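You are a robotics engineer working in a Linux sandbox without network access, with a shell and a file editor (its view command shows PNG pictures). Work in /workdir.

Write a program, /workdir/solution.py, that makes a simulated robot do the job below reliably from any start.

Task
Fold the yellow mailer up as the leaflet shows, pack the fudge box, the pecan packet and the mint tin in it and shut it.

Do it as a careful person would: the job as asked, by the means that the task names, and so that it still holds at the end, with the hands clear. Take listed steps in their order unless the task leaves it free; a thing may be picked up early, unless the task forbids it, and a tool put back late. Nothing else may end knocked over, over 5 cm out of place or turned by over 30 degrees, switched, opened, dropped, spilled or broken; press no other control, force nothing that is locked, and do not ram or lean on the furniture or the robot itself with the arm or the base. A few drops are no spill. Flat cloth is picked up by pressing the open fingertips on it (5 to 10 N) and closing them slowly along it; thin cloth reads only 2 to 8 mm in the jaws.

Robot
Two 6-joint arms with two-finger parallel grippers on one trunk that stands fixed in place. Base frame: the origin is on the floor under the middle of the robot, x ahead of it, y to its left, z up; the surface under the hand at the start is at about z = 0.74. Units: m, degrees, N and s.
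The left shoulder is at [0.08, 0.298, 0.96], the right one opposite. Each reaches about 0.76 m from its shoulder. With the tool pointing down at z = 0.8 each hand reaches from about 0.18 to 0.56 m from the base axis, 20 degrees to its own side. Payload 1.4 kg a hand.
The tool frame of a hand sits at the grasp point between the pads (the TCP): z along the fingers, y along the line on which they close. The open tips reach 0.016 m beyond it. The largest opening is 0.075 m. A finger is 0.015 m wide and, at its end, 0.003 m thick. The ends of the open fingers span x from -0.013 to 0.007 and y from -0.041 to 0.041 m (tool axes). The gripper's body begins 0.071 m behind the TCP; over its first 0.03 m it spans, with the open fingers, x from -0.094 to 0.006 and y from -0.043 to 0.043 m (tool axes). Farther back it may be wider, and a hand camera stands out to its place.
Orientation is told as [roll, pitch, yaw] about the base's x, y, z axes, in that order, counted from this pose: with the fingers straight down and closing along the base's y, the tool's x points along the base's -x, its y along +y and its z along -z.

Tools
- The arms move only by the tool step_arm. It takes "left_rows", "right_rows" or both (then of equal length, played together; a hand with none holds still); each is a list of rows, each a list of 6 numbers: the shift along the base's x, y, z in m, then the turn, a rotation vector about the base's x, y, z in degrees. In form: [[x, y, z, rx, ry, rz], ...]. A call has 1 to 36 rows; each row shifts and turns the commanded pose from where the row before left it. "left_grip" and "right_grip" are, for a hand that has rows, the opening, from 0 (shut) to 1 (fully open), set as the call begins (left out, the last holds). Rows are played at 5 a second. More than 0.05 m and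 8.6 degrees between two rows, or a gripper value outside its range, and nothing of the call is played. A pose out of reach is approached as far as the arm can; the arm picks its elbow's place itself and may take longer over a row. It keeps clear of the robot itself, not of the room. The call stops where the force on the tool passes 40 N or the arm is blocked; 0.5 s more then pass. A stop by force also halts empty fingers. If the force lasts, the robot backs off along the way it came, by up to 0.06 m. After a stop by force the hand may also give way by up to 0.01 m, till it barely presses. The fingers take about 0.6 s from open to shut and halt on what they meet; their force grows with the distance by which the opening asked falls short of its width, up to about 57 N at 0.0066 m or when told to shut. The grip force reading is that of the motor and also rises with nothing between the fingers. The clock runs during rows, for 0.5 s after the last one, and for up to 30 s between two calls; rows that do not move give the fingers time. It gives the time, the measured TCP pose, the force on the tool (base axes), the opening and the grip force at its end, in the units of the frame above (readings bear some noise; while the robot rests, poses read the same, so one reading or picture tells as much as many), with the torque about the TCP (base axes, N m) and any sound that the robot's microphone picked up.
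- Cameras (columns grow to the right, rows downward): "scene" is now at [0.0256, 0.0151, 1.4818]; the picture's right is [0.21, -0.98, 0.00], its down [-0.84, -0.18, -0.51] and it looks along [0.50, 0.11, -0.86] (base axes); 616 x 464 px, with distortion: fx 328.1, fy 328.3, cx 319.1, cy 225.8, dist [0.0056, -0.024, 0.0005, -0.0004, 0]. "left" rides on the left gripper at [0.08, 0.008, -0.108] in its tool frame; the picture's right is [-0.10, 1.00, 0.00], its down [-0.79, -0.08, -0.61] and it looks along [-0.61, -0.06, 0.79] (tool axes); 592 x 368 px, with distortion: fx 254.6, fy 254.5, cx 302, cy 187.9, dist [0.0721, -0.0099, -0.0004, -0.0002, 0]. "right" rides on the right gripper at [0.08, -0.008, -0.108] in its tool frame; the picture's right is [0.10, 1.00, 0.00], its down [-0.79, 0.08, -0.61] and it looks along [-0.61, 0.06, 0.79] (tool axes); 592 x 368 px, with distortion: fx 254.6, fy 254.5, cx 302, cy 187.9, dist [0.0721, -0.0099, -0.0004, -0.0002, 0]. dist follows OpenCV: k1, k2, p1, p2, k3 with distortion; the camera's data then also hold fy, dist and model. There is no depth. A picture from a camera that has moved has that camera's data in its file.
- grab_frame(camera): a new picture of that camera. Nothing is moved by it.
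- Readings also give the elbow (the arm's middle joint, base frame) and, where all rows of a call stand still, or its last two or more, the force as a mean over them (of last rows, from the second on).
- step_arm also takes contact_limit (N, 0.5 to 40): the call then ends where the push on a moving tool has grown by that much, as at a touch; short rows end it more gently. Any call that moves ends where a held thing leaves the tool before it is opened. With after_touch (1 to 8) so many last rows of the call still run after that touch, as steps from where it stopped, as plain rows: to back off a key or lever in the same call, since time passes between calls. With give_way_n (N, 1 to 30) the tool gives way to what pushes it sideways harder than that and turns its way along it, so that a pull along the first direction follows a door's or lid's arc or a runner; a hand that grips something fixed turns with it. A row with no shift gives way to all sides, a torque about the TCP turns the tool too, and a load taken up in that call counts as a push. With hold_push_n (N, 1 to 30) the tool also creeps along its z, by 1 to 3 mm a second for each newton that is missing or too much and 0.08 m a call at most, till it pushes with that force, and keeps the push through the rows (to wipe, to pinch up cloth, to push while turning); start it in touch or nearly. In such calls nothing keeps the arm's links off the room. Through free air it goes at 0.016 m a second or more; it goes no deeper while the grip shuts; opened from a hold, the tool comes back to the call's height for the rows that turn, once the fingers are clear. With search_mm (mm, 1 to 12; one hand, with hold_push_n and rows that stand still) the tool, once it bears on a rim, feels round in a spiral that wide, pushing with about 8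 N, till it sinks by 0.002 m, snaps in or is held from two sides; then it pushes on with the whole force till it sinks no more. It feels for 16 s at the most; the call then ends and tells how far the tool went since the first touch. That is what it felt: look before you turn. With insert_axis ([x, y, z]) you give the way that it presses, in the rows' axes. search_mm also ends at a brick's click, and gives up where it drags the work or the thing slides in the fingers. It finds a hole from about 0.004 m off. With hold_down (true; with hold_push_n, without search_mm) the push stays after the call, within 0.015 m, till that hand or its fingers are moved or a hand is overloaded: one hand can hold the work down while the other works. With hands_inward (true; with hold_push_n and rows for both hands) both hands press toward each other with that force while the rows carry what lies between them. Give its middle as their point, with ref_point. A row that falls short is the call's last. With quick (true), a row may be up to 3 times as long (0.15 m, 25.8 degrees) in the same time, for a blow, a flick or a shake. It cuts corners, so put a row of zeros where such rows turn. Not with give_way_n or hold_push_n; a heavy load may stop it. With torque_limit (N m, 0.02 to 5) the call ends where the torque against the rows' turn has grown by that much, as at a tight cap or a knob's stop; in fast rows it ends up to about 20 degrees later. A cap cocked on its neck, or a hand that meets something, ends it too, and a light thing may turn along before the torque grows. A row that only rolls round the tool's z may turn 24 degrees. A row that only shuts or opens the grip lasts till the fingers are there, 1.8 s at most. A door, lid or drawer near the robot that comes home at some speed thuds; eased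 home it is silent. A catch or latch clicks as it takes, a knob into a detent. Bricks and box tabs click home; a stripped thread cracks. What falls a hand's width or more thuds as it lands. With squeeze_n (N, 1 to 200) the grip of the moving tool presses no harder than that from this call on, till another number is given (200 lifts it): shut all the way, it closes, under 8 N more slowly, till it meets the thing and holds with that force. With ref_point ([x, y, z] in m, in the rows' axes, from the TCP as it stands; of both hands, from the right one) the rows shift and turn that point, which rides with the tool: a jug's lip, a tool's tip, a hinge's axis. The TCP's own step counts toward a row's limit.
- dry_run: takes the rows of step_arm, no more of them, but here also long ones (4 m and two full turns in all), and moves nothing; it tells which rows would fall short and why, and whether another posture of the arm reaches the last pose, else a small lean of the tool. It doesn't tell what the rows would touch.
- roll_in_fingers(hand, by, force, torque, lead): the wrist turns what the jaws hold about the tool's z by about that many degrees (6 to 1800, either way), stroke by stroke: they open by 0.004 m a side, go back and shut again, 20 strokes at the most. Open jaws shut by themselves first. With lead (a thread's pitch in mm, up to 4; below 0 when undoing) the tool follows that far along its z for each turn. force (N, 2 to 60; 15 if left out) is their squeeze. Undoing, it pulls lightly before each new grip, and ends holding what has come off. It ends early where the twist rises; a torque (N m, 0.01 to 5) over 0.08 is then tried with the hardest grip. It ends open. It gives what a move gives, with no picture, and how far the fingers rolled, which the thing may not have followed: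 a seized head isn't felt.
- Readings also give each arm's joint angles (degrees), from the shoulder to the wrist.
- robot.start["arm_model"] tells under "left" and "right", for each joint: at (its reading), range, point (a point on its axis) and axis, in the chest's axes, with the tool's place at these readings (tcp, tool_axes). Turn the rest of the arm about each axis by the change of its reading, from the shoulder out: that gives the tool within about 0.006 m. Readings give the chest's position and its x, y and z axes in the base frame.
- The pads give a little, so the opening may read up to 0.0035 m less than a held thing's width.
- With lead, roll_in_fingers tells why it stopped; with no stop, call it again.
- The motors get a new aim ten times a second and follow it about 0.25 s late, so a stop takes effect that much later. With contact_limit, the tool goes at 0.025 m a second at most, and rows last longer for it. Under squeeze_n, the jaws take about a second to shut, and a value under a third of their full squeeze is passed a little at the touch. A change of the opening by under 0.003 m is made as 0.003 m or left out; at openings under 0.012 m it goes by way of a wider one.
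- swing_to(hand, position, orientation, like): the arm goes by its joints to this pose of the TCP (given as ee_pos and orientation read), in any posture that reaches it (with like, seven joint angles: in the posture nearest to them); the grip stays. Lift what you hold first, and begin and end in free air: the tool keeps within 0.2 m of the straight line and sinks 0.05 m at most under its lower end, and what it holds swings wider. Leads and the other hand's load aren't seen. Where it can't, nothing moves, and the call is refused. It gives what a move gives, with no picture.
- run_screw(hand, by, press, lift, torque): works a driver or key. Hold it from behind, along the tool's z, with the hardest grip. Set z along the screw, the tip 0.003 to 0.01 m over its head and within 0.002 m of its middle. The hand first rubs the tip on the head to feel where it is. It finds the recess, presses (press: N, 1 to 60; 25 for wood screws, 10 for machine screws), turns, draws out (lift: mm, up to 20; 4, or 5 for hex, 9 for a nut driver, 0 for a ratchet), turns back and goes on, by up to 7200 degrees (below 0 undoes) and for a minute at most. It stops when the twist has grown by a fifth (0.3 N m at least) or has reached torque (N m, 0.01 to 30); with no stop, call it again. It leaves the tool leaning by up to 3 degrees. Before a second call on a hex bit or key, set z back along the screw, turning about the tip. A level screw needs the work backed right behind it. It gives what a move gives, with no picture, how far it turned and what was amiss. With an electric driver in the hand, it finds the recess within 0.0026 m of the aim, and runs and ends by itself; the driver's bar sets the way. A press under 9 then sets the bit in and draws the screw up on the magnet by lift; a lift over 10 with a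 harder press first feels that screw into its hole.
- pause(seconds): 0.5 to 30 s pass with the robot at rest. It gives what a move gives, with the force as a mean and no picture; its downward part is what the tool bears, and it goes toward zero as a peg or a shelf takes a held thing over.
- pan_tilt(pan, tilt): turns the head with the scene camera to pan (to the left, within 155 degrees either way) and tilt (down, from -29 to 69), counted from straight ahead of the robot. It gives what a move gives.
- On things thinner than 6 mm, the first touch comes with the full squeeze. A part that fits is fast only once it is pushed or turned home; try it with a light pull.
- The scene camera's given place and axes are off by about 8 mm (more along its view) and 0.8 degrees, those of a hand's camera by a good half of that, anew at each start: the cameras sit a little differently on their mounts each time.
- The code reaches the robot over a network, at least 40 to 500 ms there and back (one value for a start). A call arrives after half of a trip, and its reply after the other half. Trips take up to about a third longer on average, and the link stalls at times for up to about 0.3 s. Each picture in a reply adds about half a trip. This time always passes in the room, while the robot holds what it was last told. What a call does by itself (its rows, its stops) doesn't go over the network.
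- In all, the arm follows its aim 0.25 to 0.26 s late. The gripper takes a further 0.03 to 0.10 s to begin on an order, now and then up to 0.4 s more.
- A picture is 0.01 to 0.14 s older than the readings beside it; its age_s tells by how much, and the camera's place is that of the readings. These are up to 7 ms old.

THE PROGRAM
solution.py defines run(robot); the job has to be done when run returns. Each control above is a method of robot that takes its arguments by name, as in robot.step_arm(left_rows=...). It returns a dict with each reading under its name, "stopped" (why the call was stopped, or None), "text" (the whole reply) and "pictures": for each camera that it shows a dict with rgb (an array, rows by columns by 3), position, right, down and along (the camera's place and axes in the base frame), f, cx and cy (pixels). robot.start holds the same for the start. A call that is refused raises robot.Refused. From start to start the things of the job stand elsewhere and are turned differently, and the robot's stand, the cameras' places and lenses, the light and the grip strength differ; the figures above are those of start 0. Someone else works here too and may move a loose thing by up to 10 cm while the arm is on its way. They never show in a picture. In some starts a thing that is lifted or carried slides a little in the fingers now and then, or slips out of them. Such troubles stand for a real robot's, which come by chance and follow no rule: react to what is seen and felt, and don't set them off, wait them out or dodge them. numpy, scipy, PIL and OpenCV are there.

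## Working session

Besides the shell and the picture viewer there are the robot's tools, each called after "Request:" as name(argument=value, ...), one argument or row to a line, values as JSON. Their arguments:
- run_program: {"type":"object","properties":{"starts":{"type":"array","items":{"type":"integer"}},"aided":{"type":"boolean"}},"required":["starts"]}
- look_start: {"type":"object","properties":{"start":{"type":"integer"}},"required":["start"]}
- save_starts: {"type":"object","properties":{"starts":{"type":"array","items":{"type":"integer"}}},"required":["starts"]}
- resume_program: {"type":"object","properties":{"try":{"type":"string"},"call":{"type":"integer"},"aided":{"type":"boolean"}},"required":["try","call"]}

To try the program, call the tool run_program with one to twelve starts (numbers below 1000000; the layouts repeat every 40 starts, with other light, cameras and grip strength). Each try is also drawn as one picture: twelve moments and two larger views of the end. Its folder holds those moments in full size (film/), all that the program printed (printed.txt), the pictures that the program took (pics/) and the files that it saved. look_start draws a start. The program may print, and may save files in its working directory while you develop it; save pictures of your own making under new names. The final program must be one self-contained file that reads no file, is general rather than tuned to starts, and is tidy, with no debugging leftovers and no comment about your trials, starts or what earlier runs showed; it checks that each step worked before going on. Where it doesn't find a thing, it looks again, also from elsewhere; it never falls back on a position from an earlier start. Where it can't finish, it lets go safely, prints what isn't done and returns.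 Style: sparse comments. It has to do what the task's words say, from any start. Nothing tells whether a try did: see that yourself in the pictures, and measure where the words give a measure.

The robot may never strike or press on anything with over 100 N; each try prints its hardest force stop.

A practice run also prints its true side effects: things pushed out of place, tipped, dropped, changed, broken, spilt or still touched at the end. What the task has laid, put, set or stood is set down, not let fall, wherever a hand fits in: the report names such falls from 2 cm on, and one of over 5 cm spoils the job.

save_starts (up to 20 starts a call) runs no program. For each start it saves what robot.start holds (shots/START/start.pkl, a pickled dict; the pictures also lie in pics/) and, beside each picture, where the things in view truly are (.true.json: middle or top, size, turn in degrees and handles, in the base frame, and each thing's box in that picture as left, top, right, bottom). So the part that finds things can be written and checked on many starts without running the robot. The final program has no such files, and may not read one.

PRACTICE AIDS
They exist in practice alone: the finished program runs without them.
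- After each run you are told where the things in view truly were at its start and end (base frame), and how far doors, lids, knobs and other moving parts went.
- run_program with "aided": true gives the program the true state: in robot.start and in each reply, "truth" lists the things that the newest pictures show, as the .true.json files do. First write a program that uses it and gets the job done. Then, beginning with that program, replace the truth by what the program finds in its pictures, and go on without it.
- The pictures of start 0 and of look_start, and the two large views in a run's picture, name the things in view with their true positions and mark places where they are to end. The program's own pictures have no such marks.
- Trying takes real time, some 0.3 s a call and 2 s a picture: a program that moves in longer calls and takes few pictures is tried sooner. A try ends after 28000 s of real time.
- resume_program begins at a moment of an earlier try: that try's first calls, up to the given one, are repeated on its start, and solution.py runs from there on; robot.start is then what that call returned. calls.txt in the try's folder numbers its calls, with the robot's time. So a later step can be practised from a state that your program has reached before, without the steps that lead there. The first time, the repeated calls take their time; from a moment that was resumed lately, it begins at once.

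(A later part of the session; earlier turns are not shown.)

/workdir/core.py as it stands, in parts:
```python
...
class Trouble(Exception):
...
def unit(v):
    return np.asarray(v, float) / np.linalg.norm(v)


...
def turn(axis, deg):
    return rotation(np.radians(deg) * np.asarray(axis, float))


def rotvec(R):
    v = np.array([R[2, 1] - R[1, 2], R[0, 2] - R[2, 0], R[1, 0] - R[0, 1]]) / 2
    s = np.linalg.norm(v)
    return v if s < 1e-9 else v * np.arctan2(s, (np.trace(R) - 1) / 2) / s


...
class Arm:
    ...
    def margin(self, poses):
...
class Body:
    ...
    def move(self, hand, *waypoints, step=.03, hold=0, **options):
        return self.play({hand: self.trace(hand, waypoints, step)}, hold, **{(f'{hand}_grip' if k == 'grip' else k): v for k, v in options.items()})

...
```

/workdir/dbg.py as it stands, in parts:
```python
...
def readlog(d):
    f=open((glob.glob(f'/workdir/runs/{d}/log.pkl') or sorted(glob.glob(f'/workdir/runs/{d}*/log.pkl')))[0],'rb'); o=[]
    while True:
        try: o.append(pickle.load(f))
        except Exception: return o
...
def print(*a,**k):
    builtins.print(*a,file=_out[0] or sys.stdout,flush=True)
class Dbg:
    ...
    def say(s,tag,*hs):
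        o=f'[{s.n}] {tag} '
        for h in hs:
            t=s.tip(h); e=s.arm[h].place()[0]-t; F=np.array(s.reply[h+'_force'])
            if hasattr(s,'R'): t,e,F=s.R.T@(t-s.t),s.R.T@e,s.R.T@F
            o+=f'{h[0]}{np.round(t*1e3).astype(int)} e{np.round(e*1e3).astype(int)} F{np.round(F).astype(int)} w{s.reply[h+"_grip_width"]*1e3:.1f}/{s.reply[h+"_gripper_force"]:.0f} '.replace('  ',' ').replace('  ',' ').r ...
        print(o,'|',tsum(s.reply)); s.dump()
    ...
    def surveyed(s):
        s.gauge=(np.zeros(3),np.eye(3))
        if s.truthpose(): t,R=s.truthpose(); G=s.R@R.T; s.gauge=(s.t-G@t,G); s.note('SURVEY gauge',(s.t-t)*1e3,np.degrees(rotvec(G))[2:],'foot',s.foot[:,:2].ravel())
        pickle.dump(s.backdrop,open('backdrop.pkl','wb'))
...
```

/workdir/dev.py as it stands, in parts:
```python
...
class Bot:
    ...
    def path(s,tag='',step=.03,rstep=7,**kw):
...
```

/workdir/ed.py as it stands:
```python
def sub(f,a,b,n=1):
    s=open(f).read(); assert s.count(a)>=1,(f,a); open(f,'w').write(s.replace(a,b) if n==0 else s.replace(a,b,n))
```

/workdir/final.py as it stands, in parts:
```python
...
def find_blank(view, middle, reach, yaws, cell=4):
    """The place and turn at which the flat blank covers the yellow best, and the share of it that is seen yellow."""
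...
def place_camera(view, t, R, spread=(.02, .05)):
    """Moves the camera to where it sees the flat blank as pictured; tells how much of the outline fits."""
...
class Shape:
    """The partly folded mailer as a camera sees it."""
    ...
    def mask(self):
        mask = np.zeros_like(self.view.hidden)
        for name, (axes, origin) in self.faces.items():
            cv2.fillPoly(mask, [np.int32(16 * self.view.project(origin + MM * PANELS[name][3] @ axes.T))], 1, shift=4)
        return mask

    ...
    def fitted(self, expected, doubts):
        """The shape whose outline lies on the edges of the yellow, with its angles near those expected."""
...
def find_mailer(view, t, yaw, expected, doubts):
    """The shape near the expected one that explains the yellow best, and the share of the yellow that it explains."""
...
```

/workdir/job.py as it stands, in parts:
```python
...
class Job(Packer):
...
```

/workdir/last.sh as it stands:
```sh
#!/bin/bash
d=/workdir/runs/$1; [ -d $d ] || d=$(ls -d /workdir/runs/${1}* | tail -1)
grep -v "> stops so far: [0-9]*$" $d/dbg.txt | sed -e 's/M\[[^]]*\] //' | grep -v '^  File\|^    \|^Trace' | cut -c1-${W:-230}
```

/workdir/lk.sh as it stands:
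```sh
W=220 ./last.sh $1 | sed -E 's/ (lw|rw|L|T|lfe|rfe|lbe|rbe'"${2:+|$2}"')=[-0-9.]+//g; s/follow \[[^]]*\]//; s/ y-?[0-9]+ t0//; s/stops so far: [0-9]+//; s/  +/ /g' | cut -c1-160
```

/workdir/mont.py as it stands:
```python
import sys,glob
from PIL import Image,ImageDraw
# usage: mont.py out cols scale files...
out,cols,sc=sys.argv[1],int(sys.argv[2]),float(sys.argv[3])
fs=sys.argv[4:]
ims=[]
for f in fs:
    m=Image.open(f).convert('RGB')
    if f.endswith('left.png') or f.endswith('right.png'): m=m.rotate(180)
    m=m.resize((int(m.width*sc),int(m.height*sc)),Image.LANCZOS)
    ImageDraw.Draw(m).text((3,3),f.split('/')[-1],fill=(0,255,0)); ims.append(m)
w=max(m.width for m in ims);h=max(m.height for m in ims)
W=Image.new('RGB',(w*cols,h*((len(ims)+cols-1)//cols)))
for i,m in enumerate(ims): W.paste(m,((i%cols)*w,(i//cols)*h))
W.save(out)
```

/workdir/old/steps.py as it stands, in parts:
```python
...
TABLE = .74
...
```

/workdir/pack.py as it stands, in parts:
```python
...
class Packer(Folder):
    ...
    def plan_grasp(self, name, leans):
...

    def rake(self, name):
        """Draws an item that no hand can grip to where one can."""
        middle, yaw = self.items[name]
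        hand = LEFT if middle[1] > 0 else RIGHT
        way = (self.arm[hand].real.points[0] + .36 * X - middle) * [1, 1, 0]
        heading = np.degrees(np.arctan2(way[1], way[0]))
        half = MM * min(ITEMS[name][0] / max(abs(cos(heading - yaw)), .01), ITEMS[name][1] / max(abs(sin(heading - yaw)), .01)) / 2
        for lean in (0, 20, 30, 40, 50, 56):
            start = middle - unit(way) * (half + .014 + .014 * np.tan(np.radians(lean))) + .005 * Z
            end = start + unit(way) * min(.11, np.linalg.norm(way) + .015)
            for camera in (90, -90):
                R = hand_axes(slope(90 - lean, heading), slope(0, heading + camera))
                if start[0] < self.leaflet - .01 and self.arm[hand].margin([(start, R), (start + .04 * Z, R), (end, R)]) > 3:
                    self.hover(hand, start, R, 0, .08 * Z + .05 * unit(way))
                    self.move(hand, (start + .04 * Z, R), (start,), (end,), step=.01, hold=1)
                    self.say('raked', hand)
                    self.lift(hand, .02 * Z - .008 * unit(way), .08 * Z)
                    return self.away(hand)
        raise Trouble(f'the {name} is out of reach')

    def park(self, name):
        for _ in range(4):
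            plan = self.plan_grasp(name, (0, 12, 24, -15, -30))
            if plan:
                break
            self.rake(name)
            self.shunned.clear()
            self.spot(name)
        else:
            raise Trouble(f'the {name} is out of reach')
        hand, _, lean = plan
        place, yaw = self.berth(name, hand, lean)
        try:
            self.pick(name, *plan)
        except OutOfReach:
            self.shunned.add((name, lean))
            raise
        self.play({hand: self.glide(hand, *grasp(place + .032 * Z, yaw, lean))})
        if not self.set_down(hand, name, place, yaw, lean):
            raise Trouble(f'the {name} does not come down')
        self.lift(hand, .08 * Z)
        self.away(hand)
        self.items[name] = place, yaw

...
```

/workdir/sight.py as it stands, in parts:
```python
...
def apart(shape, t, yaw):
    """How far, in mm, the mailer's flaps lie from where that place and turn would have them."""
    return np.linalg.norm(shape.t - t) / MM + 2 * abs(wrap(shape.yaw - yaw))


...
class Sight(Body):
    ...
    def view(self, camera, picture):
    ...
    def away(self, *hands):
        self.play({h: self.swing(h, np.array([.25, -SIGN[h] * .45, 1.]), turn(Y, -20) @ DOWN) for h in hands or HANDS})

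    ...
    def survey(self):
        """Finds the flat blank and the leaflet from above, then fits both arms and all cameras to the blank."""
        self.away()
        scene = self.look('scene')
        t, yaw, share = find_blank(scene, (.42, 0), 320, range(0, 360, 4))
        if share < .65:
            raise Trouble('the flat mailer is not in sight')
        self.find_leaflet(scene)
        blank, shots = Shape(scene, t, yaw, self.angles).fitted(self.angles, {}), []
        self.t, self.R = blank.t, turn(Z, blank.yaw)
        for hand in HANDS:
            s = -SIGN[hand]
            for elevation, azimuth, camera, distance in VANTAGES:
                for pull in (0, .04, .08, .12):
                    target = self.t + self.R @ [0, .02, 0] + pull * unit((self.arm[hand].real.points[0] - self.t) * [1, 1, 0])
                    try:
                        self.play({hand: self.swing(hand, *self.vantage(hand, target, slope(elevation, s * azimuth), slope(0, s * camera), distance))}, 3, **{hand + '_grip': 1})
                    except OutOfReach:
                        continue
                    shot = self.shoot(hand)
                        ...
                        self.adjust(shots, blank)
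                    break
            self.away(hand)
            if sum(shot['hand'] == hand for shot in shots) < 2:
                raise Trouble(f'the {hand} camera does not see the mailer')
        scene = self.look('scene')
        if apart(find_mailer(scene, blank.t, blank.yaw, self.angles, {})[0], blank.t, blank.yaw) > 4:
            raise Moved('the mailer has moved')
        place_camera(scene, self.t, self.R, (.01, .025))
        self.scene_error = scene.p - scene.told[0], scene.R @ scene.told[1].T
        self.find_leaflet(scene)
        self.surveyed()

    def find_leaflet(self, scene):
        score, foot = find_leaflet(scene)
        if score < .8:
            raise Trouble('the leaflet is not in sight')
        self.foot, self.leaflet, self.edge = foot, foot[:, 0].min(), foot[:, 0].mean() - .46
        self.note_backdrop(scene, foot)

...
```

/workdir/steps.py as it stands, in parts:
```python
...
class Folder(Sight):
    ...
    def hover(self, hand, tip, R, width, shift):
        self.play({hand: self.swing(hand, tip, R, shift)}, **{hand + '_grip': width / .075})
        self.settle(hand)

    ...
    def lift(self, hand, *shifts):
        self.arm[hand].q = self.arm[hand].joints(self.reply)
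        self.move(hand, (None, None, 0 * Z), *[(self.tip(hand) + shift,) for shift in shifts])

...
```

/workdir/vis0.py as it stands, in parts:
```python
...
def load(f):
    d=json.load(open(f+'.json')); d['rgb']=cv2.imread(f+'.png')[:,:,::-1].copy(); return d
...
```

```bash
cd /workdir && for r in 113_start14 114_start19; do ./lk.sh $r 'F|B' | grep -E -A2 ' bent ' | cut -c1-150 | sed -E 's/ ro=90.4 ri=[0-9]//; s/lo=90.[0-4] lt=9[234].[0-9] li=8[67].[0-9]//';  ./lk.sh $r 'F|B' | grep -E 'half|low|click|short' | cut -c1-120| sed -E 's/ ro=90.4 ri=[0-9]//; s/lo=90.[0-4] lt=9[234].[0-9] li=8[67].[0-9]//'; done; tail -30 runs/110_start16/dbg.txt | cut -c1-150 | head -12; tail -16 runs/110_start15/dbg.txt | cut -c1-130
```

```text
[318] bent l[-78 -21 77] e[1 -1 1] F[-4 -1 4] w0.0/39 | lo=90.4 lt=35 li=54 
[319] l[-77 -22 70] e[2 0 1] F[-1 1 5] w0.0/38 | lo=90.4 lt=59 li=54 
[320] l[-77 -22 62] e[3 0 3] F[-1 1 4] w0.0/38 | lo=85.8 lt=78.6 li=50 
--
[359] bent r[80 -20 80] e[-3 -2 -2] F[5 -1 6] w0.0/39 |  ro=90.4 rt=52 ri=37 
[360] r[78 -21 72] e[-3 -1 -1] F[-1 1 4] w0.0/39 |  ro=89.4 rt=87.9 ri=32 
[361] r[69 -26 59] e[4 3 5] F[-2 1 4] w0.0/39 |  ro=87.9 rt=90.6 ri=43 
[327] half l[-87 -16 45] e[-1 -3 -5] F[-1 -2 3] w25.8/1 | lo=90.2 lt=98.5 li=51 
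[328] low l[-88 -12 32] e[1 0 -13] F[-4 -5 10] w26.8/6 | lo=90.4 lt=98.8 li=60.6 
 <333> heard: click, click
[368] half r[85 -14 48] e[3 -4 -8] F[4 -3 5] w26.6/5 |  ro=89.2 rt=98.0 ri=52 
[369] low r[85 -8 36] e[2 -4 -17] F[3 -6 12] w25.7/6 |  ro=90.4 rt=96.7 ri=63.4 
 <373> heard: click, click
[314] bent l[-79 -22 78] e[2 0 0] F[-5 -1 6] w0.0/39 | lo=90.4 lt=37 li=54 ro=90.4 rt=2 ri=3 
[315] l[-78 -22 69] e[2 0 2] F[-1 0 7] w0.0/40 | lo=90.2 lt=71.7 li=49 ro=90.4 rt=2 ri=3 
[316] l[-75 -23 62] e[1 1 4] F[2 1 3] w0.0/39 | lo=86.1 lt=80.1 li=49 ro=90.4 rt=2 ri=3 
--
[358] bent r[78 -24 77] e[-1 2 1] F[5 -2 4] w0.0/40 |  ro=90.4 rt=51 ri=37 
[359] r[78 -24 71] e[-3 2 0] F[1 0 7] w0.0/40 |  ro=90.4 rt=79.1 ri=33 
[360] r[72 -23 58] e[2 3 6] F[-1 1 3] w0.0/39 |  ro=88.4 rt=97.2 ri=35 
[325] half l[-86 -18 45] e[-2 -1 -5] F[-2 -4 5] w26.2/1 | lo=90.3 lt=96.9 li=52 ro=90.4 rt=2 ri=3 
[326] low l[-87 -12 31] e[0 0 -12] F[-4 -7 10] w27.0/5 | lo=90.4 lt=98.8 li=60.7 ro=90.4 rt=2 ri=3 
 <330> heard: click, click
 <349> right hand out of reach, approached as far as the arm can: row 1 (row 1: the arm can't take that pose from this p
[369] half r[84 -16 47] e[4 -3 -7] F[1 -3 4] w26.2/1 |  ro=88.9 rt=98.2 ri=50 
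[370] low r[85 -9 33] e[2 -3 -14] F[3 -5 9] w26.6/4 |  ro=90.1 rt=98.6 ri=61.3 
 <373> heard: click, click
[1] 1s STEP survey
[6] 8s TROUBLE survey the mailer has moved 
[11] 15s STEP survey
[16] 20s TROUBLE survey the mailer has moved 
[21] 27s STEP survey
[26] 32s TROUBLE survey the mailer has moved 
[31] 39s STEP survey
[36] 43s TROUBLE survey the mailer has moved 
[41] 50s STEP survey
[46] 55s TROUBLE survey the mailer has moved 
Traceback (most recent call last):
  File "/workdir/job.py", line 222, in work
[386] see q0.93 err(-0.5,-0.3,0.6) moved 0/-0  | M[0.448, 0.006, 0.741] y-88 t0 
[386] 678s STEP pack pecan packet 20.7
[387] item pecan packet -0.00 [ 0.427 -0.063] 0 err[-182. -363.] 89 tilt 0
[388] item pecan packet 1.86 [0.609 0.297] 92 err[-0. -3.] 1 tilt 0
[388] 678s TROUBLE pack the pecan packet is out of reach lay_in>park>rake
Traceback (most recent call last):
  File "/workdir/pack.py", line 169, in lay_in
    self.park(name)
    ~~~~~~~~~^^^^^^
  File "/workdir/pack.py", line 131, in park
    self.rake(name)
    ~~~~~~~~~^^^^^^
  File "/workdir/pack.py", line 124, in rake
    raise Trouble(f'the {name} is out of reach')
core.Trouble: the pecan packet is out of reach
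[388] 678s END 06:21:44 06:36:07
```

```bash
cd /workdir && ls runs/110_start16/pics | head -8; sed -n '/^class Shape/,$p' see.py | head -190
```

```text
000_left.json
000_left.png
000_right.json
000_right.png
000_scene.json
000_scene.png
003_scene.json
003_scene.png
class Shape:
    """The partly folded mailer as a camera sees it."""

    def __init__(self, view, t, yaw, angles):
        self.view, self.t, self.yaw, self.angles = view, t, yaw, angles
        self.faces, R = {}, turn(Z, yaw)
        for name, (axes, origin) in fold(angles).items():
            axes, origin = R @ axes, t + MM * R @ origin
            self.faces[name] = axes, origin + MM * HALF * axes[:, 2] * np.sign((view.p - origin) @ axes[:, 2])

    def changed(self, shift=0, yaw=0, angles={}):
        return Shape(self.view, self.t + shift, self.yaw + yaw, {**self.angles, **angles})

    def mask(self):
        mask = np.zeros_like(self.view.hidden)
        for name, (axes, origin) in self.faces.items():
            cv2.fillPoly(mask, [np.int32(16 * self.view.project(origin + MM * PANELS[name][3] @ axes.T))], 1, shift=4)
        return mask

    def marks(self):
        return np.concatenate([BORDERS[name] @ axes.T * [[[MM]], [[1]], [[1]]] + np.outer(X, origin)[:, None] for name, (axes, origin) in self.faces.items()], 1)

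    def score(self, evidence):
        return float(evidence[self.mask() > 0].sum())

    def slid(self, evidence, reach):
        """The best score within so many pixels, and the shape that is moved there."""
        mask = self.mask()
        left, top, width, height = cv2.boundingRect(mask)
        area = np.pad(evidence, reach)[top:top + height + 2 * reach, left:left + width + 2 * reach]
        _, score, _, place = cv2.minMaxLoc(cv2.matchTemplate(area, np.float32(mask[top:top + height, left:left + width]), cv2.TM_CCORR))
        middle = self.view.project(self.t + .02 * Z)
        return score, self.changed(np.diff(self.view.on_plane([middle, middle + place - reach], TABLE + .02), axis=0)[0])

    def fitted(self, expected, doubts):
        """The shape whose outline lies on the edges of the yellow, with its angles near those expected."""
        names, shape = list(doubts), self
        spread = np.array([doubts[name] for name in names], float)
        x = np.r_[0, 0, 0, [(self.angles[name] - expected[name]) / doubts[name] for name in names]]

        def build(x):
            return self.changed(np.r_[.02 * x[:2], 0], 5 * x[2], dict(zip(names, [expected[name] for name in names] + spread * x[3:])))

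        def residuals(x):
            return np.r_[((self.view.project(build(x).marks()[0][used]) - edge[used]) * across[used]).sum(1) / max(.7, reach / 3), x]
        for reach in (5, 3, 2):
            mask, (pixels, across, _) = shape.mask(), outward(self.view, *shape.marks())
            edge, used = match_edge(self.view, pixels, across, reach)
            for step in (-2.5, 2, 4):
                used &= (self.view.sample(mask, pixels + step * across) > .5) == (step < 0)
            x = least_squares(residuals, x, 2)
            shape = build(x)
        return shape


def find_mailer(view, t, yaw, expected, doubts):
    """The shape near the expected one that explains the yellow best, and the share of the yellow that it explains."""
    evidence, start = view.evidence(), Shape(view, t, yaw, expected)
    near = cv2.dilate(start.mask(), np.ones((101, 101)))
    total, best = (evidence[near > 0] > 0).sum() + 1, (-np.inf, start)
    loose = [name for name in doubts if doubts[name] > 5]

    def bend(shape):
        for name in loose:
            tries = [shape.changed(angles={name: a}) for a in np.arange(-2.5, 2.6, .25) * doubts[name] + expected[name] if -6 < a < 115]
            shape = max(tries, key=lambda s: s.score(evidence) - 12 * ((s.angles[name] - expected[name]) / doubts[name]) ** 2)
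        return shape
    for yaws, reach in (([0], 4), (range(-12, 13, 4), 25), (range(-60, 61, 6), 60)):
        backs = expected['back'] + doubts['back'] * np.arange(-1.5, 1.6, .75) if 'back' in loose else [expected['back']]
        shape = max((start.changed(0, a, {'back': back}).slid(evidence, reach) for a in yaws for back in backs), key=lambda found: found[0])[1]
        shape = bend(bend(shape).slid(evidence, 5)[1]).fitted(expected, doubts)
        best = max(best, (shape.score(evidence) / total, shape), key=lambda found: found[0])
        if best[0] > .9:
            break
    return best[1], best[0]


def find_leaflet(view):
    """The two ends of the foot of the white board that stands behind the work, or None."""
    points, pixels = view.grid((.72, 0), (260, 620), 4, TABLE)
    white = np.log(view.sample(view.rgb.min(2), pixels) + 12)
    u, v = np.meshgrid(*[np.arange(-240, 241, 4)] * 2)
    best = 0, None
    for yaw in range(-24, 25, 2):
        depth, along = u * cos(yaw) + v * sin(yaw), v * cos(yaw) - u * sin(yaw)
        steps = [(abs(along - middle) < 45) * np.sign(depth) * (abs(depth) < 18) for middle in (-135, -45, 45, 135)]
        steps += [(abs(depth - 30) < 20) * np.sign(190 - end * along) * (abs(end * along - 190) < 30) * 1 for end in (-1, 1)]
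        steps = np.array([cv2.filter2D(white, -1, np.float32(step / (step > 0).sum())) for step in steps])
        score = (steps[:4].min(0) + steps.mean(0)) * (abs(points[..., 1]) < .42)
        if score.max() > best[0]:
            best = score.max(), points[np.unravel_index(score.argmax(), score.shape)] + np.outer([-.19, .19], turn(Z, yaw)[:, 1])
    return best


def find_item(view, name, middle, reach, yaws, cell, floor=TABLE):
    """The score, place and turn of the best white label in a rim of that item's colour."""
    length, width, height = ITEMS[name]
    points, pixels = view.grid(middle, np.add(reach, 48), cell, floor + MM * height)
    image = np.stack([view.sample(view.rgb[..., k], pixels) for k in (0, 1)], -1) + 5
    pale = np.log(image.min(2) + 7)
    u, v = np.meshgrid(*[cell * np.arange(-(48 // cell), 48 // cell + 1)] * 2)
    best, inner = (-np.inf,), (slice(48 // cell, -(48 // cell)),) * 2
    for yaw in yaws:
        a, b = u * cos(yaw) + v * sin(yaw), v * cos(yaw) - u * sin(yaw)
        sides = []
        for out, along in ((a - .435 * length, b / width), (-a - .435 * length, b / width), (b - .39 * width, a / length), (-b - .39 * width, a / length)):
            kernel = -out * np.exp(-out ** 2 / 14) * (abs(along) < .36)
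            sides.append(cv2.filter2D(pale, -1, kernel / np.where(kernel > 0, kernel[kernel > 0].sum(), -kernel[kernel < 0].sum()))[inner])
        rim = cv2.filter2D(image, -1, np.float32(abs(np.maximum(abs(a) - .435 * length, abs(b) - .39 * width) - 4) < 4))[inner]
        redness = np.log(rim[..., 0] / rim[..., 1])
        score = (np.mean(sides, 0) + np.min(sides, 0)) * (redness > REDNESS[name][0]) * (redness < REDNESS[name][1])
        k = np.unravel_index(score.argmax(), score.shape)
        best = max(best, (score[k], points[inner][k] - MM * height * Z, yaw), key=lambda found: found[0])
    return best
```

```bash
cd /workdir && cat > tmp/s16.py <<'E'
import sys; sys.path.insert(0,'/workdir')
from dbg import *
from job import *
L=readlog('110_start16')
def state(n):
    j=Job.__new__(Job); j.__dict__.update([e for e in L if e['n']==n][0]['d']); return j
j=state(3); v=j.view('scene',pickle.load(open('runs/110_start16/p003_scene.pkl','rb')))
t,yaw,share=find_blank(v,(.42,0),320,range(0,360,4)); print(t,yaw,share)
j.backdrop=0; j.find_leaflet(v)
blank=Shape(v,t,yaw,j.angles).fitted(j.angles,{}); print(blank.t,blank.yaw)
bd=j.backdrop
j=state(6); j.backdrop=bd; v2=j.view('scene',pickle.load(open('runs/110_start16/p006_scene.pkl','rb')))
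s,q=find_mailer(v2,blank.t,blank.yaw,j.angles,{}); print(s.t,s.yaw,q, apart(s,blank.t,blank.yaw))
im=np.uint8(v2.rgb).copy(); im[v2.hidden>0]//=2
for sh,c in ((Shape(v2,blank.t,blank.yaw,j.angles),(0,255,0)),(s,(255,0,0))):
    cv2.drawContours(im,cv2.findContours(sh.mask(),0,1)[0],-1,c,1)
cv2.imwrite('tmp/a.png',cv2.resize(im[...,::-1],None,fx=1.4,fy=1.4))
E
python3 tmp/s16.py
```

```text
Traceback (most recent call last):
  File "/workdir/tmp/s16.py", line 7, in <module>
    j=state(3); v=j.view('scene',pickle.load(open('runs/110_start16/p003_scene.pkl','rb')))
                  ~~~~~~^^^^^^^^^^^^^^^^^^^^^^^^^^^^^^^^^^^^^^^^^^^^^^^^^^^^^^^^^^^^^^^^^^^
  File "/workdir/sight.py", line 46, in view
    view.hidden |= self.backdrop
                   ^^^^^^^^^^^^^
AttributeError: 'Job' object has no attribute 'backdrop'
```

View /workdir/tmp/a.png

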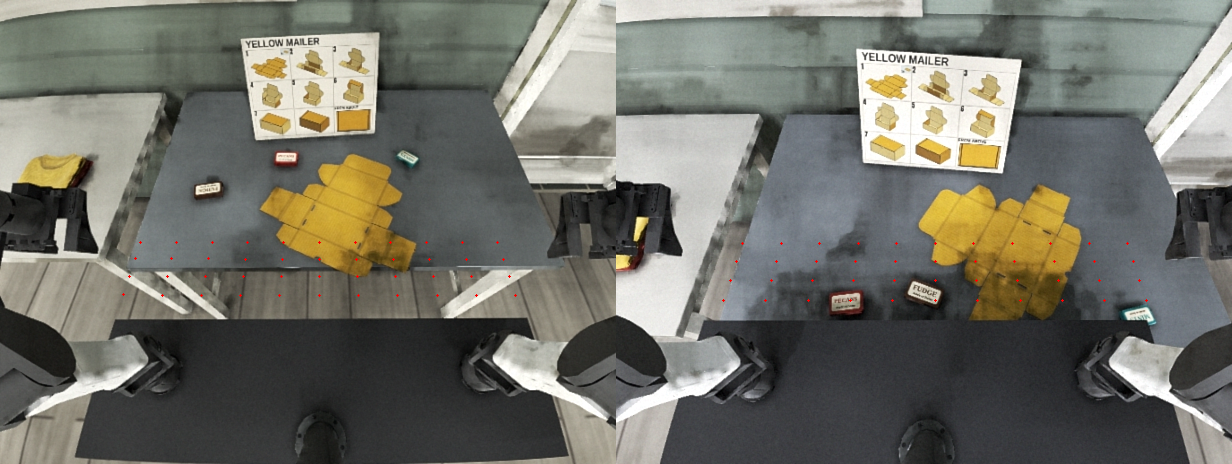

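```bash
cd /workdir && sed -i 's/j=Job.__new__(Job); /j=Job.__new__(Job); j.backdrop=0; /' tmp/s16.py && python3 tmp/s16.py
```

```text
[0.464 0.12  0.74 ] 252 0.99048996
[0.4611 0.1227 0.74  ] 252.87509256280524
[0.4548 0.1078 0.74  ] 254.53724921309026 0.9189366282879341 19.527346403998266
```

View /workdir/tmp/a.png

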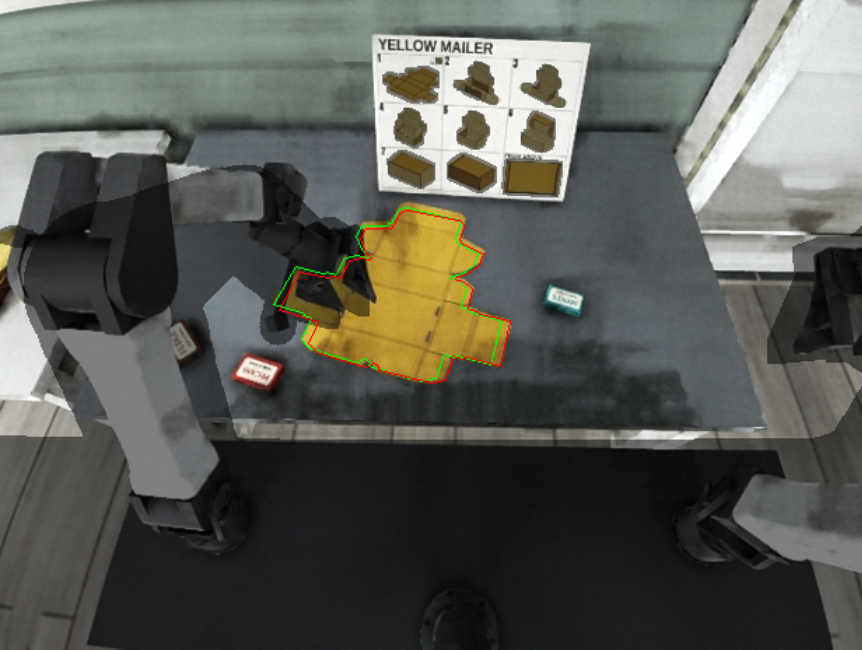

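```bash
cd /workdir && sed -n '/^class View/,/^class Shape/p' see.py; cat runs/110_start16/pics/003_scene.json | head -c 700
```

```text
class View:
    """A picture with its camera."""

    def __init__(self, picture):
        self.rgb = picture['rgb']
        self.p = np.array(picture['position'], float)
        self.R = Rotation.from_matrix(np.array([picture[k] for k in ('right', 'down', 'along')]).T).as_matrix()
        self.told = self.p, self.R
        self.K = np.array([[picture['f'], 0, picture['cx']], [0, picture.get('fy', picture['f']), picture['cy']], [0, 0, 1.]])
        self.dist = np.array(picture.get('dist', [0] * 5), float)
        r, g, b = np.moveaxis(self.rgb.astype(np.float32), 2, 0)
        self.yellow = np.minimum(r, 1.4 * g) - b
        self.share = self.yellow / (np.maximum(r, g) + 12)
        self.hidden = np.zeros(r.shape, np.uint8)

    def project(self, points):
        c = (points - self.p) @ self.R
        x, y = np.moveaxis(c[..., :2] / np.maximum(c[..., 2:], .001), -1, 0)
        k1, k2, p1, p2, k3 = self.dist
        r = np.minimum(x * x + y * y, 3)
        gain = 1 + r * (k1 + r * (k2 + r * k3))
        bent = np.stack([x * gain + 2 * p1 * x * y + p2 * (r + 2 * x * x), y * gain + 2 * p2 * x * y + p1 * (r + 2 * y * y)], -1)
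        return np.clip(bent * np.diag(self.K)[:2] + self.K[:2, 2], -3000, 3000)

    def on_plane(self, pixels, z):
        flat = cv2.undistortPoints(np.array(pixels, float).reshape(-1, 1, 2), self.K, self.dist).reshape(-1, 2)
        rays = np.c_[flat, np.ones(len(flat))] @ self.R.T
        return self.p + rays * (z - self.p[2]) / rays[:, 2:]

    def sample(self, image, pixels, outside=0):
        return map_coordinates(image, [pixels[..., 1], pixels[..., 0]], order=1, cval=outside, output=np.float32)

    def evidence(self):
        return np.float32(np.where(self.share > .42, 1, np.where(self.rgb.max(2) > 30, -1, 0)) * (self.hidden == 0))

    def clear(self, pixels):
        return self.sample(self.hidden, pixels, 1) == 0

    def grid(self, middle, reach, cell, z):
        """The points of a level grid about the middle, and their pixels; reach and cell are in mm."""
        x, y = np.meshgrid(*[m + MM * cell * np.arange(-(r // cell), r // cell + 1) for m, r in zip(middle, reach * np.ones(2))])
        points = np.stack([x, y, np.full(x.shape, z)], -1)
        return points, self.project(points)

    def hide_limb(self, a, b, radius):
        for point in np.linspace(a, b, 12):
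            cv2.circle(self.hidden, np.int32(self.project(point)), int(radius * self.K[0, 0] / max((point - self.p) @ self.R[:, 2], .1)), 1, -1)

    def hide_hand(self, tip, R, width, margin=8):
        mask = np.zeros_like(self.hidden)
        parts = [[(x, y, -up) for up in (.078, .11) for x in (-.105, .006) for y in (-.055, .055)]]
        for s in (-1, 1):
            parts.append([point for up, back, thick in FINGER for point in ((.005, s * width / 2, -up), (.005, s * (width / 2 + thick), -up), (-back, s * width / 2, -up))])
        for part in parts:
            cv2.fillConvexPoly(mask, cv2.convexHull(np.int32(self.project(tip + np.array(part) @ R.T))), 1)
        self.hidden |= cv2.dilate(mask, np.ones((2 * margin + 1,) * 2))

    def apex(self, near):
        """Where a fingertip ends in front of the card, close to that pixel."""
        u, v = np.meshgrid(near[0] + np.arange(-30, 30, .25), near[1] + np.arange(-26, 26, .25))
        yellow = self.sample(self.yellow, np.stack([u, v], -1))
        card = self.sample(self.share, np.stack([u, v], -1)) > .45
        if card.mean() < .5:
            return None
        level = cv2.blur(yellow * card, (41, 41)) / (cv2.blur(np.float32(card), (41, 41)) + 1e-6)
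        labels = cv2.connectedComponents(np.uint8(yellow <= np.maximum(.55 * level, 15)))[1]
        finger = labels == np.bincount(labels[-1][labels[-1] > 0], minlength=2)[1:].argmax() + 1
        if not finger.any():
            return None
        top = v[finger].min()
        end, stem = finger & (v < top + 1.5), finger & (abs(v - top - 6) < .5)
        if top < v.min() + 2 or not stem.any() or np.ptp(u[stem]) > 14 or abs(u[stem].mean() - u[end].mean()) > 4:
            return None
        return np.array([u[end].mean(), top])


def flat_shape(yaw, cell=4, size=300):
    image = np.zeros((2 * size // cell + 1,) * 2, np.float32)
    for panel in PANELS.values():
        cv2.fillPoly(image, [np.int32((panel[3] @ turn(Z, yaw).T + size)[:, :2] / cell * 16)], 1, shift=4)
    return image


def find_blank(view, middle, reach, yaws, cell=4):
    """The place and turn at which the flat blank covers the yellow best, and the share of it that is seen yellow."""
    points, pixels = view.grid(middle, reach + 300, cell, TABLE + .0027)
    evidence = np.float32(np.where(view.sample(view.share, pixels) > .42, 1, -.4) * view.clear(pixels))
    best = -np.inf,
    for yaw in yaws:
        shape = flat_shape(yaw, cell)
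        _, score, _, (i, j) = cv2.minMaxLoc(cv2.matchTemplate(evidence, shape, cv2.TM_CCORR))
        best = max(best, (score / shape.sum(), *points[j + 300 // cell, i + 300 // cell, :2], yaw))
    return np.array([best[1], best[2], TABLE]), best[3], best[0]


def flat_outline():
    shape, marks = flat_shape(0, 1), np.concatenate(list(BORDERS.values()), 1)
    outside = [shape[tuple(np.int32(np.round(marks[0] + d * marks[2] + 300))[:, 1::-1].T)] == 0 for d in (2, 4, 6)]
    return marks[:, np.all(outside, 0)]


OUTLINE = flat_outline()


def outward(view, points, along, out):
    """The pixels of points on an edge, the outward directions there, and the pixels per mm."""
    pixels = view.project(points)
    step = view.project(points + MM * along) - pixels
    scale = np.linalg.norm(step, axis=1, keepdims=True) + 1e-9
    across = step[:, ::-1] * [1, -1] / scale
    return pixels, across * np.sign(((view.project(points + MM * out) - pixels) * across).sum(1, keepdims=True)), scale


def match_edge(view, pixels, across, reach):
    """For pixels of the card's outline: the nearby edge of the yellow, and which were found."""
    steps = np.arange(-reach - 3, reach + 3.1, .5)
    line = pixels[:, None] + across[:, None] * steps[:, None]
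    yellow, share = view.sample(view.yellow, line), view.sample(view.share, line)
    rows = np.arange(len(pixels))[:, None]
    window = (yellow[:, 4:-8] - yellow[:, 8:-4]).argmax(1)[:, None] + np.arange(1, 12)
    slope = yellow[rows, window]
    offset = steps[window[:, 0]] + .5 * np.clip((slope - slope[:, -1:]) / (slope[:, :1] - slope[:, -1:] + .001), 0, 1).sum(1) - .25
    found = (share[rows, window][:, 0] > .45) & (share[rows, window][:, -1] < .3) & view.clear(line[rows, window]).all(1) & view.clear(pixels)
    return pixels + across * offset[:, None], found


def place_camera(view, t, R, spread=(.02, .05)):
    """Moves the camera to where it sees the flat blank as pictured; tells how much of the outline fits."""
    points, along, out = OUTLINE @ R.T
    points = t + MM * (points + 2 * HALF * Z)
    p, axes, x = view.p, view.R, np.zeros(6)

    def residuals(x):
        view.p, view.R = p + spread[0] * x[:3], rotation(spread[1] * x[3:]) @ axes
        return np.r_[((view.project(points) - edge) * across * np.sqrt(np.minimum(scale, 1))).sum(1)[found] / max(.5, reach / 4), x]
    for reach in (20, 20, 12, 8, 4, 3):
        pixels, across, scale = outward(view, points, along, out)
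        edge, found = match_edge(view, pixels, across, reach)
        x = least_squares(residuals, x)
        misfit = residuals(x)[:-6]
    return int((abs(misfit) < 2.5).sum())


class Shape:
{"position": [0.0259, 0.0, 1.4805], "right": [0.0007, -1.0, 0.0], "down": [-0.8658, -0.0006, -0.5004], "along": [0.5004, 0.0003, -0.8658], "f": 302.6, "cx": 319.1, "cy": 225.8, "fy": 302.8, "dist": [0.0056, -0.024, 0.0005, -0.0004, 0], "model": "radial", "age_s": 0.048}
```

```bash
cd /workdir && cat >> tmp/s16.py <<'E'
print('--')
for truth in (0,1):
    j=state(3); v=j.view('scene',pickle.load(open('runs/110_start16/p003_scene.pkl','rb')))
    tr=[t for t in j.reply['truth'] if t['name']=='yellow mailer'][0]
    t0,y0=(np.array([*tr['centre'][:2],.74]),tr['yaw']) if truth else (blank.t,blank.yaw)
    n=place_camera(v,t0,turn(Z,y0),(.01,.025)); print(tr['centre'],n,(v.p-v.told[0])*1e3,np.degrees(rotvec(v.R@v.told[1].T)))
    err=v.p - v.told[0], v.R @ v.told[1].T
    j=state(6); j.scene_error=err; j.backdrop=bd; v2=j.view('scene',pickle.load(open('runs/110_start16/p006_scene.pkl','rb')))
    s,q=find_mailer(v2,t0,y0,j.angles,{}); print(s.t,s.yaw,q, apart(s,t0,y0))
E
python3 tmp/s16.py; grep -h 'SURVEY gauge' runs/10[456]*/dbg.txt runs/110*/dbg.txt | cut -c1-70 | awk '{print $5,$6,$7,$8,$9,$10}' | tr '\n' ';'
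```

```text
[0.464 0.12  0.74 ] 252 0.99048996
[0.4611 0.1227 0.74  ] 252.87509256280524
[0.4548 0.1078 0.74  ] 254.53724921309026 0.9189366282879341 19.527346403998266
--
[0.435, 0.135, 0.741] 391 [ 27.3672  14.7407 -29.5719] [ 0.1211  0.7126 -0.5239]
[0.4614 0.1225 0.74  ] 252.70820734070705 0.9754052016584999 0.6985442954913903
[0.435, 0.135, 0.741] 391 [  3.8601  19.4625 -29.033 ] [0.0885 0.757  0.5857]
[0.4352 0.1349 0.74  ] -106.11811023641036 0.9831543872639763 0.47133060081170053
[ 1.26 -3.84 0. ] [-1.01];[12.4 -0.77 0. ] [0.39] foot;[ 8.69 -4.08 0. ] [-0.84];[2.66 3.92 0. ] [0.56] foot;[3.23 7.95 0. ] [0.87] foot;[9.29 0.5 0. ] [0.54] foot;[-11.57 -4.04 0. ] [0.03] foot;[ 1.51 -3.63 0. ] [-0.99];[12.43 -0.66 0. ] [0.41] foot;[ 8.63 -4.48 0. ] [-0.86];[-16.36 -11.14 0. ] [-2.26] foot;[2.4 4. 0. ] [0.57] foot;[3.53 8.25 0. ] [0.92] foot;[9.11 0.3 0. ] [0.49] foot;[ 0.48 -10.62 0. ] [-2.44];[11.48 -0.62 0. ] [-0.13] foot;[-11.99 -4.34 0. ] [-0.1] foot;[12.55 -0.84 0. ] [0.37] foot;[2.05 6.06 0. ] [1.03] foot;[ 8.58 -4.15 0. ] [-0.84];[-16.38 -11.4 0. ] [-2.29] foot;[2.74 3.86 0. ] [0.57] foot;[3.64 8.36 0. ] [1.] foot;[5.19 6.04 0. ] [0.79] foot;[9.49 0.6 0. ] [0.55] foot;[ 1.03 -10.26 0. ] [-2.35];[12.05 -1.01 0. ] [-0.28] foot;[ 0.05 -4.95 0. ] [-0.2];[ 1.4 -3.18 0. ] [-0.94];[-4.42 -3.74 0. ] [-0.63] foot;[-1.76 -6.88 0. ] [-1.03] foot;[ 6.99 -7.65 0. ] [-1.43];[0.26 9.4 0. ] [2.4] foot;[ 4.93 -7.93 0. ] [-1.34];[-3.26 -8.26 0. ] [-0.75] foot;[-3.42 -3.94 0. ] [-1.01] foot;[ 7.31 -4.58 0. ] [-0.51];[-1.77 2.82 0. ] [0.67] foot;[ 4.25 17.62 0. ] [1.98];
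```

```bash
cd /workdir && python3 - <<'E'
from ed import sub
sub('sight.py','''        self.find_leaflet(scene)
        blank, shots = Shape(scene, t, yaw, self.angles).fitted(self.angles, {}), []
        self.t, self.R = blank.t, turn(Z, blank.yaw)
''','''        blank, shots = Shape(scene, t, yaw, self.angles).fitted(self.angles, {}), []
        self.t, self.R = blank.t, turn(Z, blank.yaw)
        self.align(scene)
''')
sub('sight.py','''        place_camera(scene, self.t, self.R, (.01, .025))
        self.scene_error = scene.p - scene.told[0], scene.R @ scene.told[1].T
        self.find_leaflet(scene)
        self.surveyed()

    def find_leaflet(self, scene):
''','''        self.align(scene)
        self.surveyed()

    def align(self, scene):
        """Fits the scene camera to the blank, and finds the leaflet with it."""
        place_camera(scene, self.t, self.R, (.01, .025))
        self.scene_error = scene.p - scene.told[0], scene.R @ scene.told[1].T
''')
E
sed -n '/def survey/,/def expect/p' sight.py | tail -22; grep -E 'SURVEY|item|TROUBLE|raked' runs/110_start15/dbg.txt | cut -c1-130 | head -40
```

```text
                        self.adjust(shots, blank)
                    break
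            self.away(hand)
            if sum(shot['hand'] == hand for shot in shots) < 2:
                raise Trouble(f'the {hand} camera does not see the mailer')
        scene = self.look('scene')
        if apart(find_mailer(scene, blank.t, blank.yaw, self.angles, {})[0], blank.t, blank.yaw) > 4:
            raise Moved('the mailer has moved')
        self.align(scene)
        self.surveyed()

    def align(self, scene):
        """Fits the scene camera to the blank, and finds the leaflet with it."""
        place_camera(scene, self.t, self.R, (.01, .025))
        self.scene_error = scene.p - scene.told[0], scene.R @ scene.told[1].T
        score, foot = find_leaflet(scene)
        if score < .8:
            raise Trouble('the leaflet is not in sight')
        self.foot, self.leaflet, self.edge = foot, foot[:, 0].min(), foot[:, 0].mean() - .46
        self.note_backdrop(scene, foot)

    def expect(self, panel, angle, doubt=3):
[36] 62s SURVEY gauge [ 6.99 -7.65  0.  ] [-1.43] foot [ 0.65 -0.16  0.72  0.21]
[38] item fudge box 2.21 [0.46  0.392] 62 err[ 0. -3.] -2 tilt 0
[38] item pecan packet 1.86 [0.608 0.297] 92 err[-1. -3.] 1 tilt 0
[38] item mint tin 1.82 [ 0.407 -0.196] 32 err[-1.  1.] -3 tilt 0
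[42] item mint tin 2.22 [ 0.405 -0.199] 212 err[-3. -2.] -3 tilt 0
[349] item fudge box 0.38 [ 0.438 -0.034] 170 err[ -21. -429.] -74 tilt 0
[350] item fudge box 2.22 [0.46  0.392] 62 err[ 0. -3.] -2 tilt 0
[354] item fudge box 1.83 [0.465 0.406] 242 err[ 5. 11.] -2 tilt 0
[370] item fudge box 0.76 [ 0.447 -0.003] 0 err[-2.  0.] -2 tilt 0
[371] item pecan packet -0.00 [ 0.427 -0.063] 0 err[-182. -363.] 89 tilt 0
[372] item pecan packet 1.86 [0.609 0.298] 92 err[-0. -2.] 1 tilt 0
[372] 669s TROUBLE pack the pecan packet is out of reach lay_in>park>rake
[375] item pecan packet -0.00 [ 0.427 -0.063] 0 err[-182. -363.] 89 tilt 0
[376] item pecan packet 1.86 [0.609 0.298] 92 err[-0. -2.] 1 tilt 0
[376] 671s TROUBLE pack the pecan packet is out of reach lay_in>park>rake
[379] item pecan packet -0.00 [ 0.427 -0.063] 0 err[-182. -363.] 89 tilt 0
[380] item pecan packet 1.85 [0.609 0.297] 92 err[-0. -3.] 1 tilt 0
[380] 673s TROUBLE pack the pecan packet is out of reach lay_in>park>rake
[383] item pecan packet -0.00 [ 0.427 -0.063] 0 err[-182. -363.] 89 tilt 0
[384] item pecan packet 1.86 [0.609 0.298] 92 err[-0. -2.] 1 tilt 0
[384] 676s TROUBLE pack the pecan packet is out of reach lay_in>park>rake
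[387] item pecan packet -0.00 [ 0.427 -0.063] 0 err[-182. -363.] 89 tilt 0
[388] item pecan packet 1.86 [0.609 0.297] 92 err[-0. -3.] 1 tilt 0
[388] 678s TROUBLE pack the pecan packet is out of reach lay_in>park>rake
```

```bash
cd /workdir && ls runs/110_start15/pics | tail -4; python3 mont.py tmp/a.png 2 1 runs/110_start15/pics/003_scene.png $(ls runs/110_start15/pics/*_scene.png | tail -1)
```

```text
418_scene.json
418_scene.png
419_scene.json
419_scene.png
```

View /workdir/tmp/a.png

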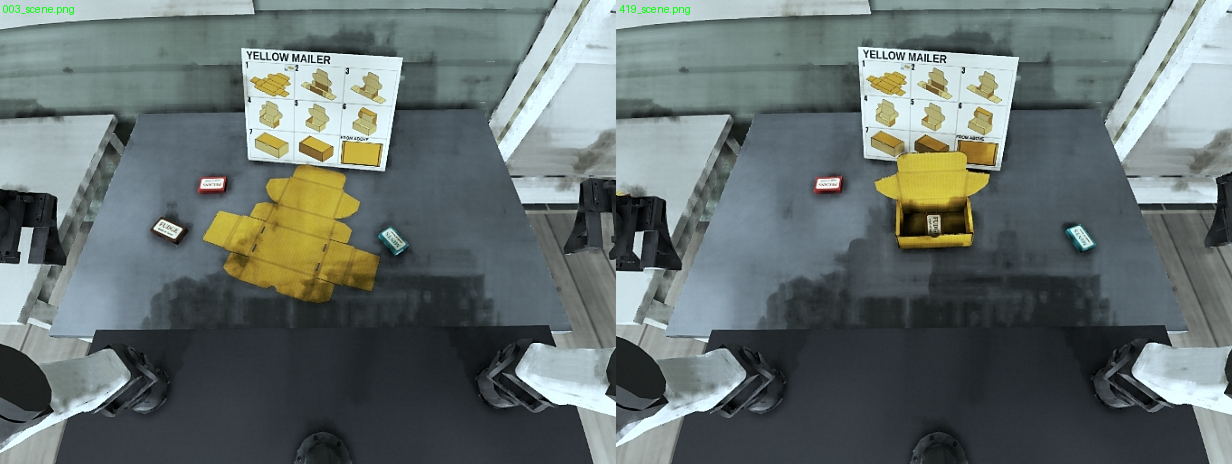

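```bash
cd /workdir && python3 - <<'E'
from ed import sub
sub('pack.py','''    def rake(self, name):
        """Draws an item that no hand can grip to where one can."""
        middle, yaw = self.items[name]
''','''    def off_leaflet(self, point):
        along, offset = unit(self.foot[1] - self.foot[0]), point - self.foot.mean(0)
        return offset @ np.cross(along, Z) < -.01 or abs(offset @ along) > .23

    def plan_rake(self, name):
        middle, yaw = self.items[name]
''')
s=open('pack.py').read()
a=s.index("                if start[0] < self.leaflet - .01 and"); b=s.index("    def park(self, name):")
s=s[:a]+'''                if self.off_leaflet(start) and self.arm[hand].margin([(start, R), (start + .04 * Z, R), (end, R)]) > 3:
                    return hand, start, end, R
        raise Trouble(f'the {name} is out of reach')

    def rake(self, name):
        """Draws an item that no hand can grip to where one can."""
        hand, start, end, R = self.plan_rake(name)
        self.hover(hand, start, R, 0, .08 * Z + .05 * unit(end - start))
        self.move(hand, (start + .04 * Z, R), (start,), (end,), step=.01, hold=1)
        self.say('raked', hand)
        self.lift(hand, .02 * Z - .008 * unit(end - start), .08 * Z)
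        self.away(hand)

'''+s[b:]
open('pack.py','w').write(s)
E
cat > tmp/cover.py <<'E'
import sys; sys.path.insert(0,'/workdir')
from dbg import *
from job import *
import json
L=readlog('110_start15')
j=Job.__new__(Job); j.backdrop=0; j.__dict__.update([e for e in L if e['n']==38][0]['d'])
P=[]
for n in range(40):
    f=glob.glob(f'shots/{n}/**/*scene*.true.json',recursive=True)
    if not f: continue
    for t in json.load(open(f[0])) if isinstance(json.load(open(f[0])),list) else json.load(open(f[0]))['things']:
        if t['name'] in ITEMS: P.append((n,*t['centre'][:2]))
P=np.array(P); print(len(P),P[:,1].min(),P[:,1].max(),P[:,2].min(),P[:,2].max())
print('far',[tuple(np.round(p,2).tolist()) for p in P if np.hypot(p[1]-.08,abs(p[2])-.298)>.48])
print('near',[tuple(np.round(p,2).tolist()) for p in P if p[1]<.25])
j.foot=np.array([[.75,-.19,.74],[.75,.19,.74]])
for x in np.arange(.72,.12,-.04):
    o=''
    for y in np.arange(0,.62,.05):
        c=''
        for yaw in (0,45,90,135):
            j.items={'fudge box':(np.array([x,y,TABLE]),yaw)}
            if j.plan_grasp('fudge box',(0,12,24,-15,-30)): c+='g'
            else:
                try: j.plan_rake('fudge box'); c+='r'
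                except Trouble: c+='.'
        o+=c+' '
    print(f'{x:.2f}',o)
E
python3 tmp/cover.py
```

```text
120 0.19 0.707 -0.486 0.515
far [(5.0, 0.58, -0.3), (6.0, 0.58, 0.24), (8.0, 0.56, 0.25), (10.0, 0.64, 0.37), (13.0, 0.59, 0.28), (15.0, 0.6, 0.31), (21.0, 0.61, 0.3), (23.0, 0.57, 0.28), (24.0, 0.61, 0.17), (25.0, 0.58, 0.35), (25.0, 0.71, 0.11), (25.0, 0.7, -0.29), (26.0, 0.6, 0.28), (27.0, 0.6, 0.14), (28.0, 0.58, -0.21), (29.0, 0.52, 0.06), (34.0, 0.57, 0.19), (35.0, 0.64, 0.26), (35.0, 0.58, -0.12)]
near [(4.0, 0.24, -0.21), (8.0, 0.24, 0.45), (8.0, 0.24, -0.26), (11.0, 0.23, 0.19), (11.0, 0.2, -0.49), (32.0, 0.22, -0.3), (39.0, 0.19, 0.21)]
0.72 .... .... .... .... .... rrrr rrrr rrrr ..rr ..rr .... .... .... 
0.68 ...r rrrr rrrr .rr. .rr. rrrr rrrr rrrr rrrr rrrr rrrr rrrr .... 
0.64 rrr. rrrr rrrr rrrr grrr grrr grrr grrr grrr rrrr rrrr rrrr rrrr 
0.60 rrrr rrrr ggrg ggrg ggrg ggrg ggrg ggrg ggrg ggrg ggrg rrrr rrrr 
0.56 rggg grgg gggg gggg gggg gggg gggg gggg gggg gggg gggg gggr rggr 
0.52 gggg gggg gggg gggg gggg gggg gggg gggg gggg gggg gggg gggg gggr 
0.48 gggg gggg gggg gggg gggg gggg gggg gggg gggg gggg gggg gggg gggg 
0.44 gggg gggg gggg gggg gggg gggg gggg gggg gggg gggg gggg gggg gggg 
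0.40 gggg gggg gggg gggg gggg gggg gggg gggg gggg gggg gggg gggg gggg 
0.36 gggg gggg gggg gggg gggg gggg gggg gggg gggg gggg gggg gggg gggg 
0.32 gggg gggg gggg gggg gggg gggg gggg gggg gggg gggg gggg gggg gggg 
0.28 gggg gggg gggg gggg gggg gggg gggg gggg gggg gggg gggg gggg gggg 
0.24 gggg gggg gggg gggg gggg gggg gggg gggg gggg gggg gggg gggg gggg 
0.20 .... .... .... .... ggrg ggrg ggrg gggg gggg gggg gggg gggg gggg 
0.16 .... .... .... .... g..g g..g gg.. .g.. .gg. gggg gggg gggg gggg 
```

```bash
cd /workdir && grep -h -E 'out of reach|stopped in' runs/110*/dbg.txt | grep -v 'left the tool' | sed -E 's/approached as far as the arm can: //; s/\(the readings.*//' | cut -c1-170 | head -30; grep -H TROUBLE runs/110*/dbg.txt | grep -v -E 'start1[456]' | cut -c10-150 | sed 's/dbg.txt//'
```

```text
[372] 669s TROUBLE pack the pecan packet is out of reach lay_in>park>rake
[376] 671s TROUBLE pack the pecan packet is out of reach lay_in>park>rake
[380] 673s TROUBLE pack the pecan packet is out of reach lay_in>park>rake
[384] 676s TROUBLE pack the pecan packet is out of reach lay_in>park>rake
[388] 678s TROUBLE pack the pecan packet is out of reach lay_in>park>rake
    raise Trouble(f'the {name} is out of reach')
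core.Trouble: the pecan packet is out of reach
  <87> left hand out of reach, row 1 (row 1: the arm can't take that pose from this posture; short by 0.0 m and 4.0 degrees)
  <523> right hand out of reach, row 3 (row 3: the arm would meet the other arm; short by 0.012 m and 2.0 degrees)
  <157>  stopped in row 7 (right hand): the force on the tool passed its limit at 40 N 
[157] 285s TROUBLE raise_wall stopped in row 7 (right hand): the force on the tool passed its limit at 40 N 
  <572>  stopped in row 8 (left hand): the force on the tool passed its limit at 40 N 
[572] 1043s TROUBLE shut stopped in row 8 (left hand): the force on the tool passed its limit at 40 N 
  <532> right hand out of reach, row 3 (row 3: the arm would meet the other arm; short by 0.008 m and 1.0 degrees)
start10/:[407] 770s TROUBLE pack stopped in row 6 (left hand): the held thing left the tool; the commanded pose is now the measured on
start18/:[523] 1010s TROUBLE shut a move fell short tuck_flap>lift>move>play
start19/:[47] 81s TROUBLE clear_table the pecan packet is not in the fingers park>pick>check_load
start19/:[433] 764s TROUBLE pack stopped in row 7 (right hand): the held thing left the tool; the commanded pose is now the measured o
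start20/:[373] 670s TROUBLE pack the pecan packet is not in the fingers lay_in>pick>check_load
start21/:[47] 86s TROUBLE clear_table the mint tin is not in the fingers park>pick>check_load
start23/:[430] 762s TROUBLE pack the mint tin is not where it was lay_in>pick
start24/:[87] 153s TROUBLE clear_table stopped in row 9 (left hand): the held thing left the tool; the commanded pose is now the measu
start24/:[142] 258s TROUBLE raise_wall the edge of the left back ear was not caught lead>take>span
start24/:[157] 285s TROUBLE raise_wall stopped in row 7 (right hand): the force on the tool passed its limit at 40 N (the readings are
start24/:[521] 947s TROUBLE pack the mint tin is not in the fingers lay_in>pick>check_load
start24/:[572] 1043s TROUBLE shut stopped in row 8 (left hand): the force on the tool passed its limit at 40 N (the readings are from 
start26/:[201] 399s TROUBLE fold_ears the mailer has moved hold_front>take>near>approach
start26/:[532] 970s TROUBLE shut a move fell short tuck_flap>lift>move>play
```

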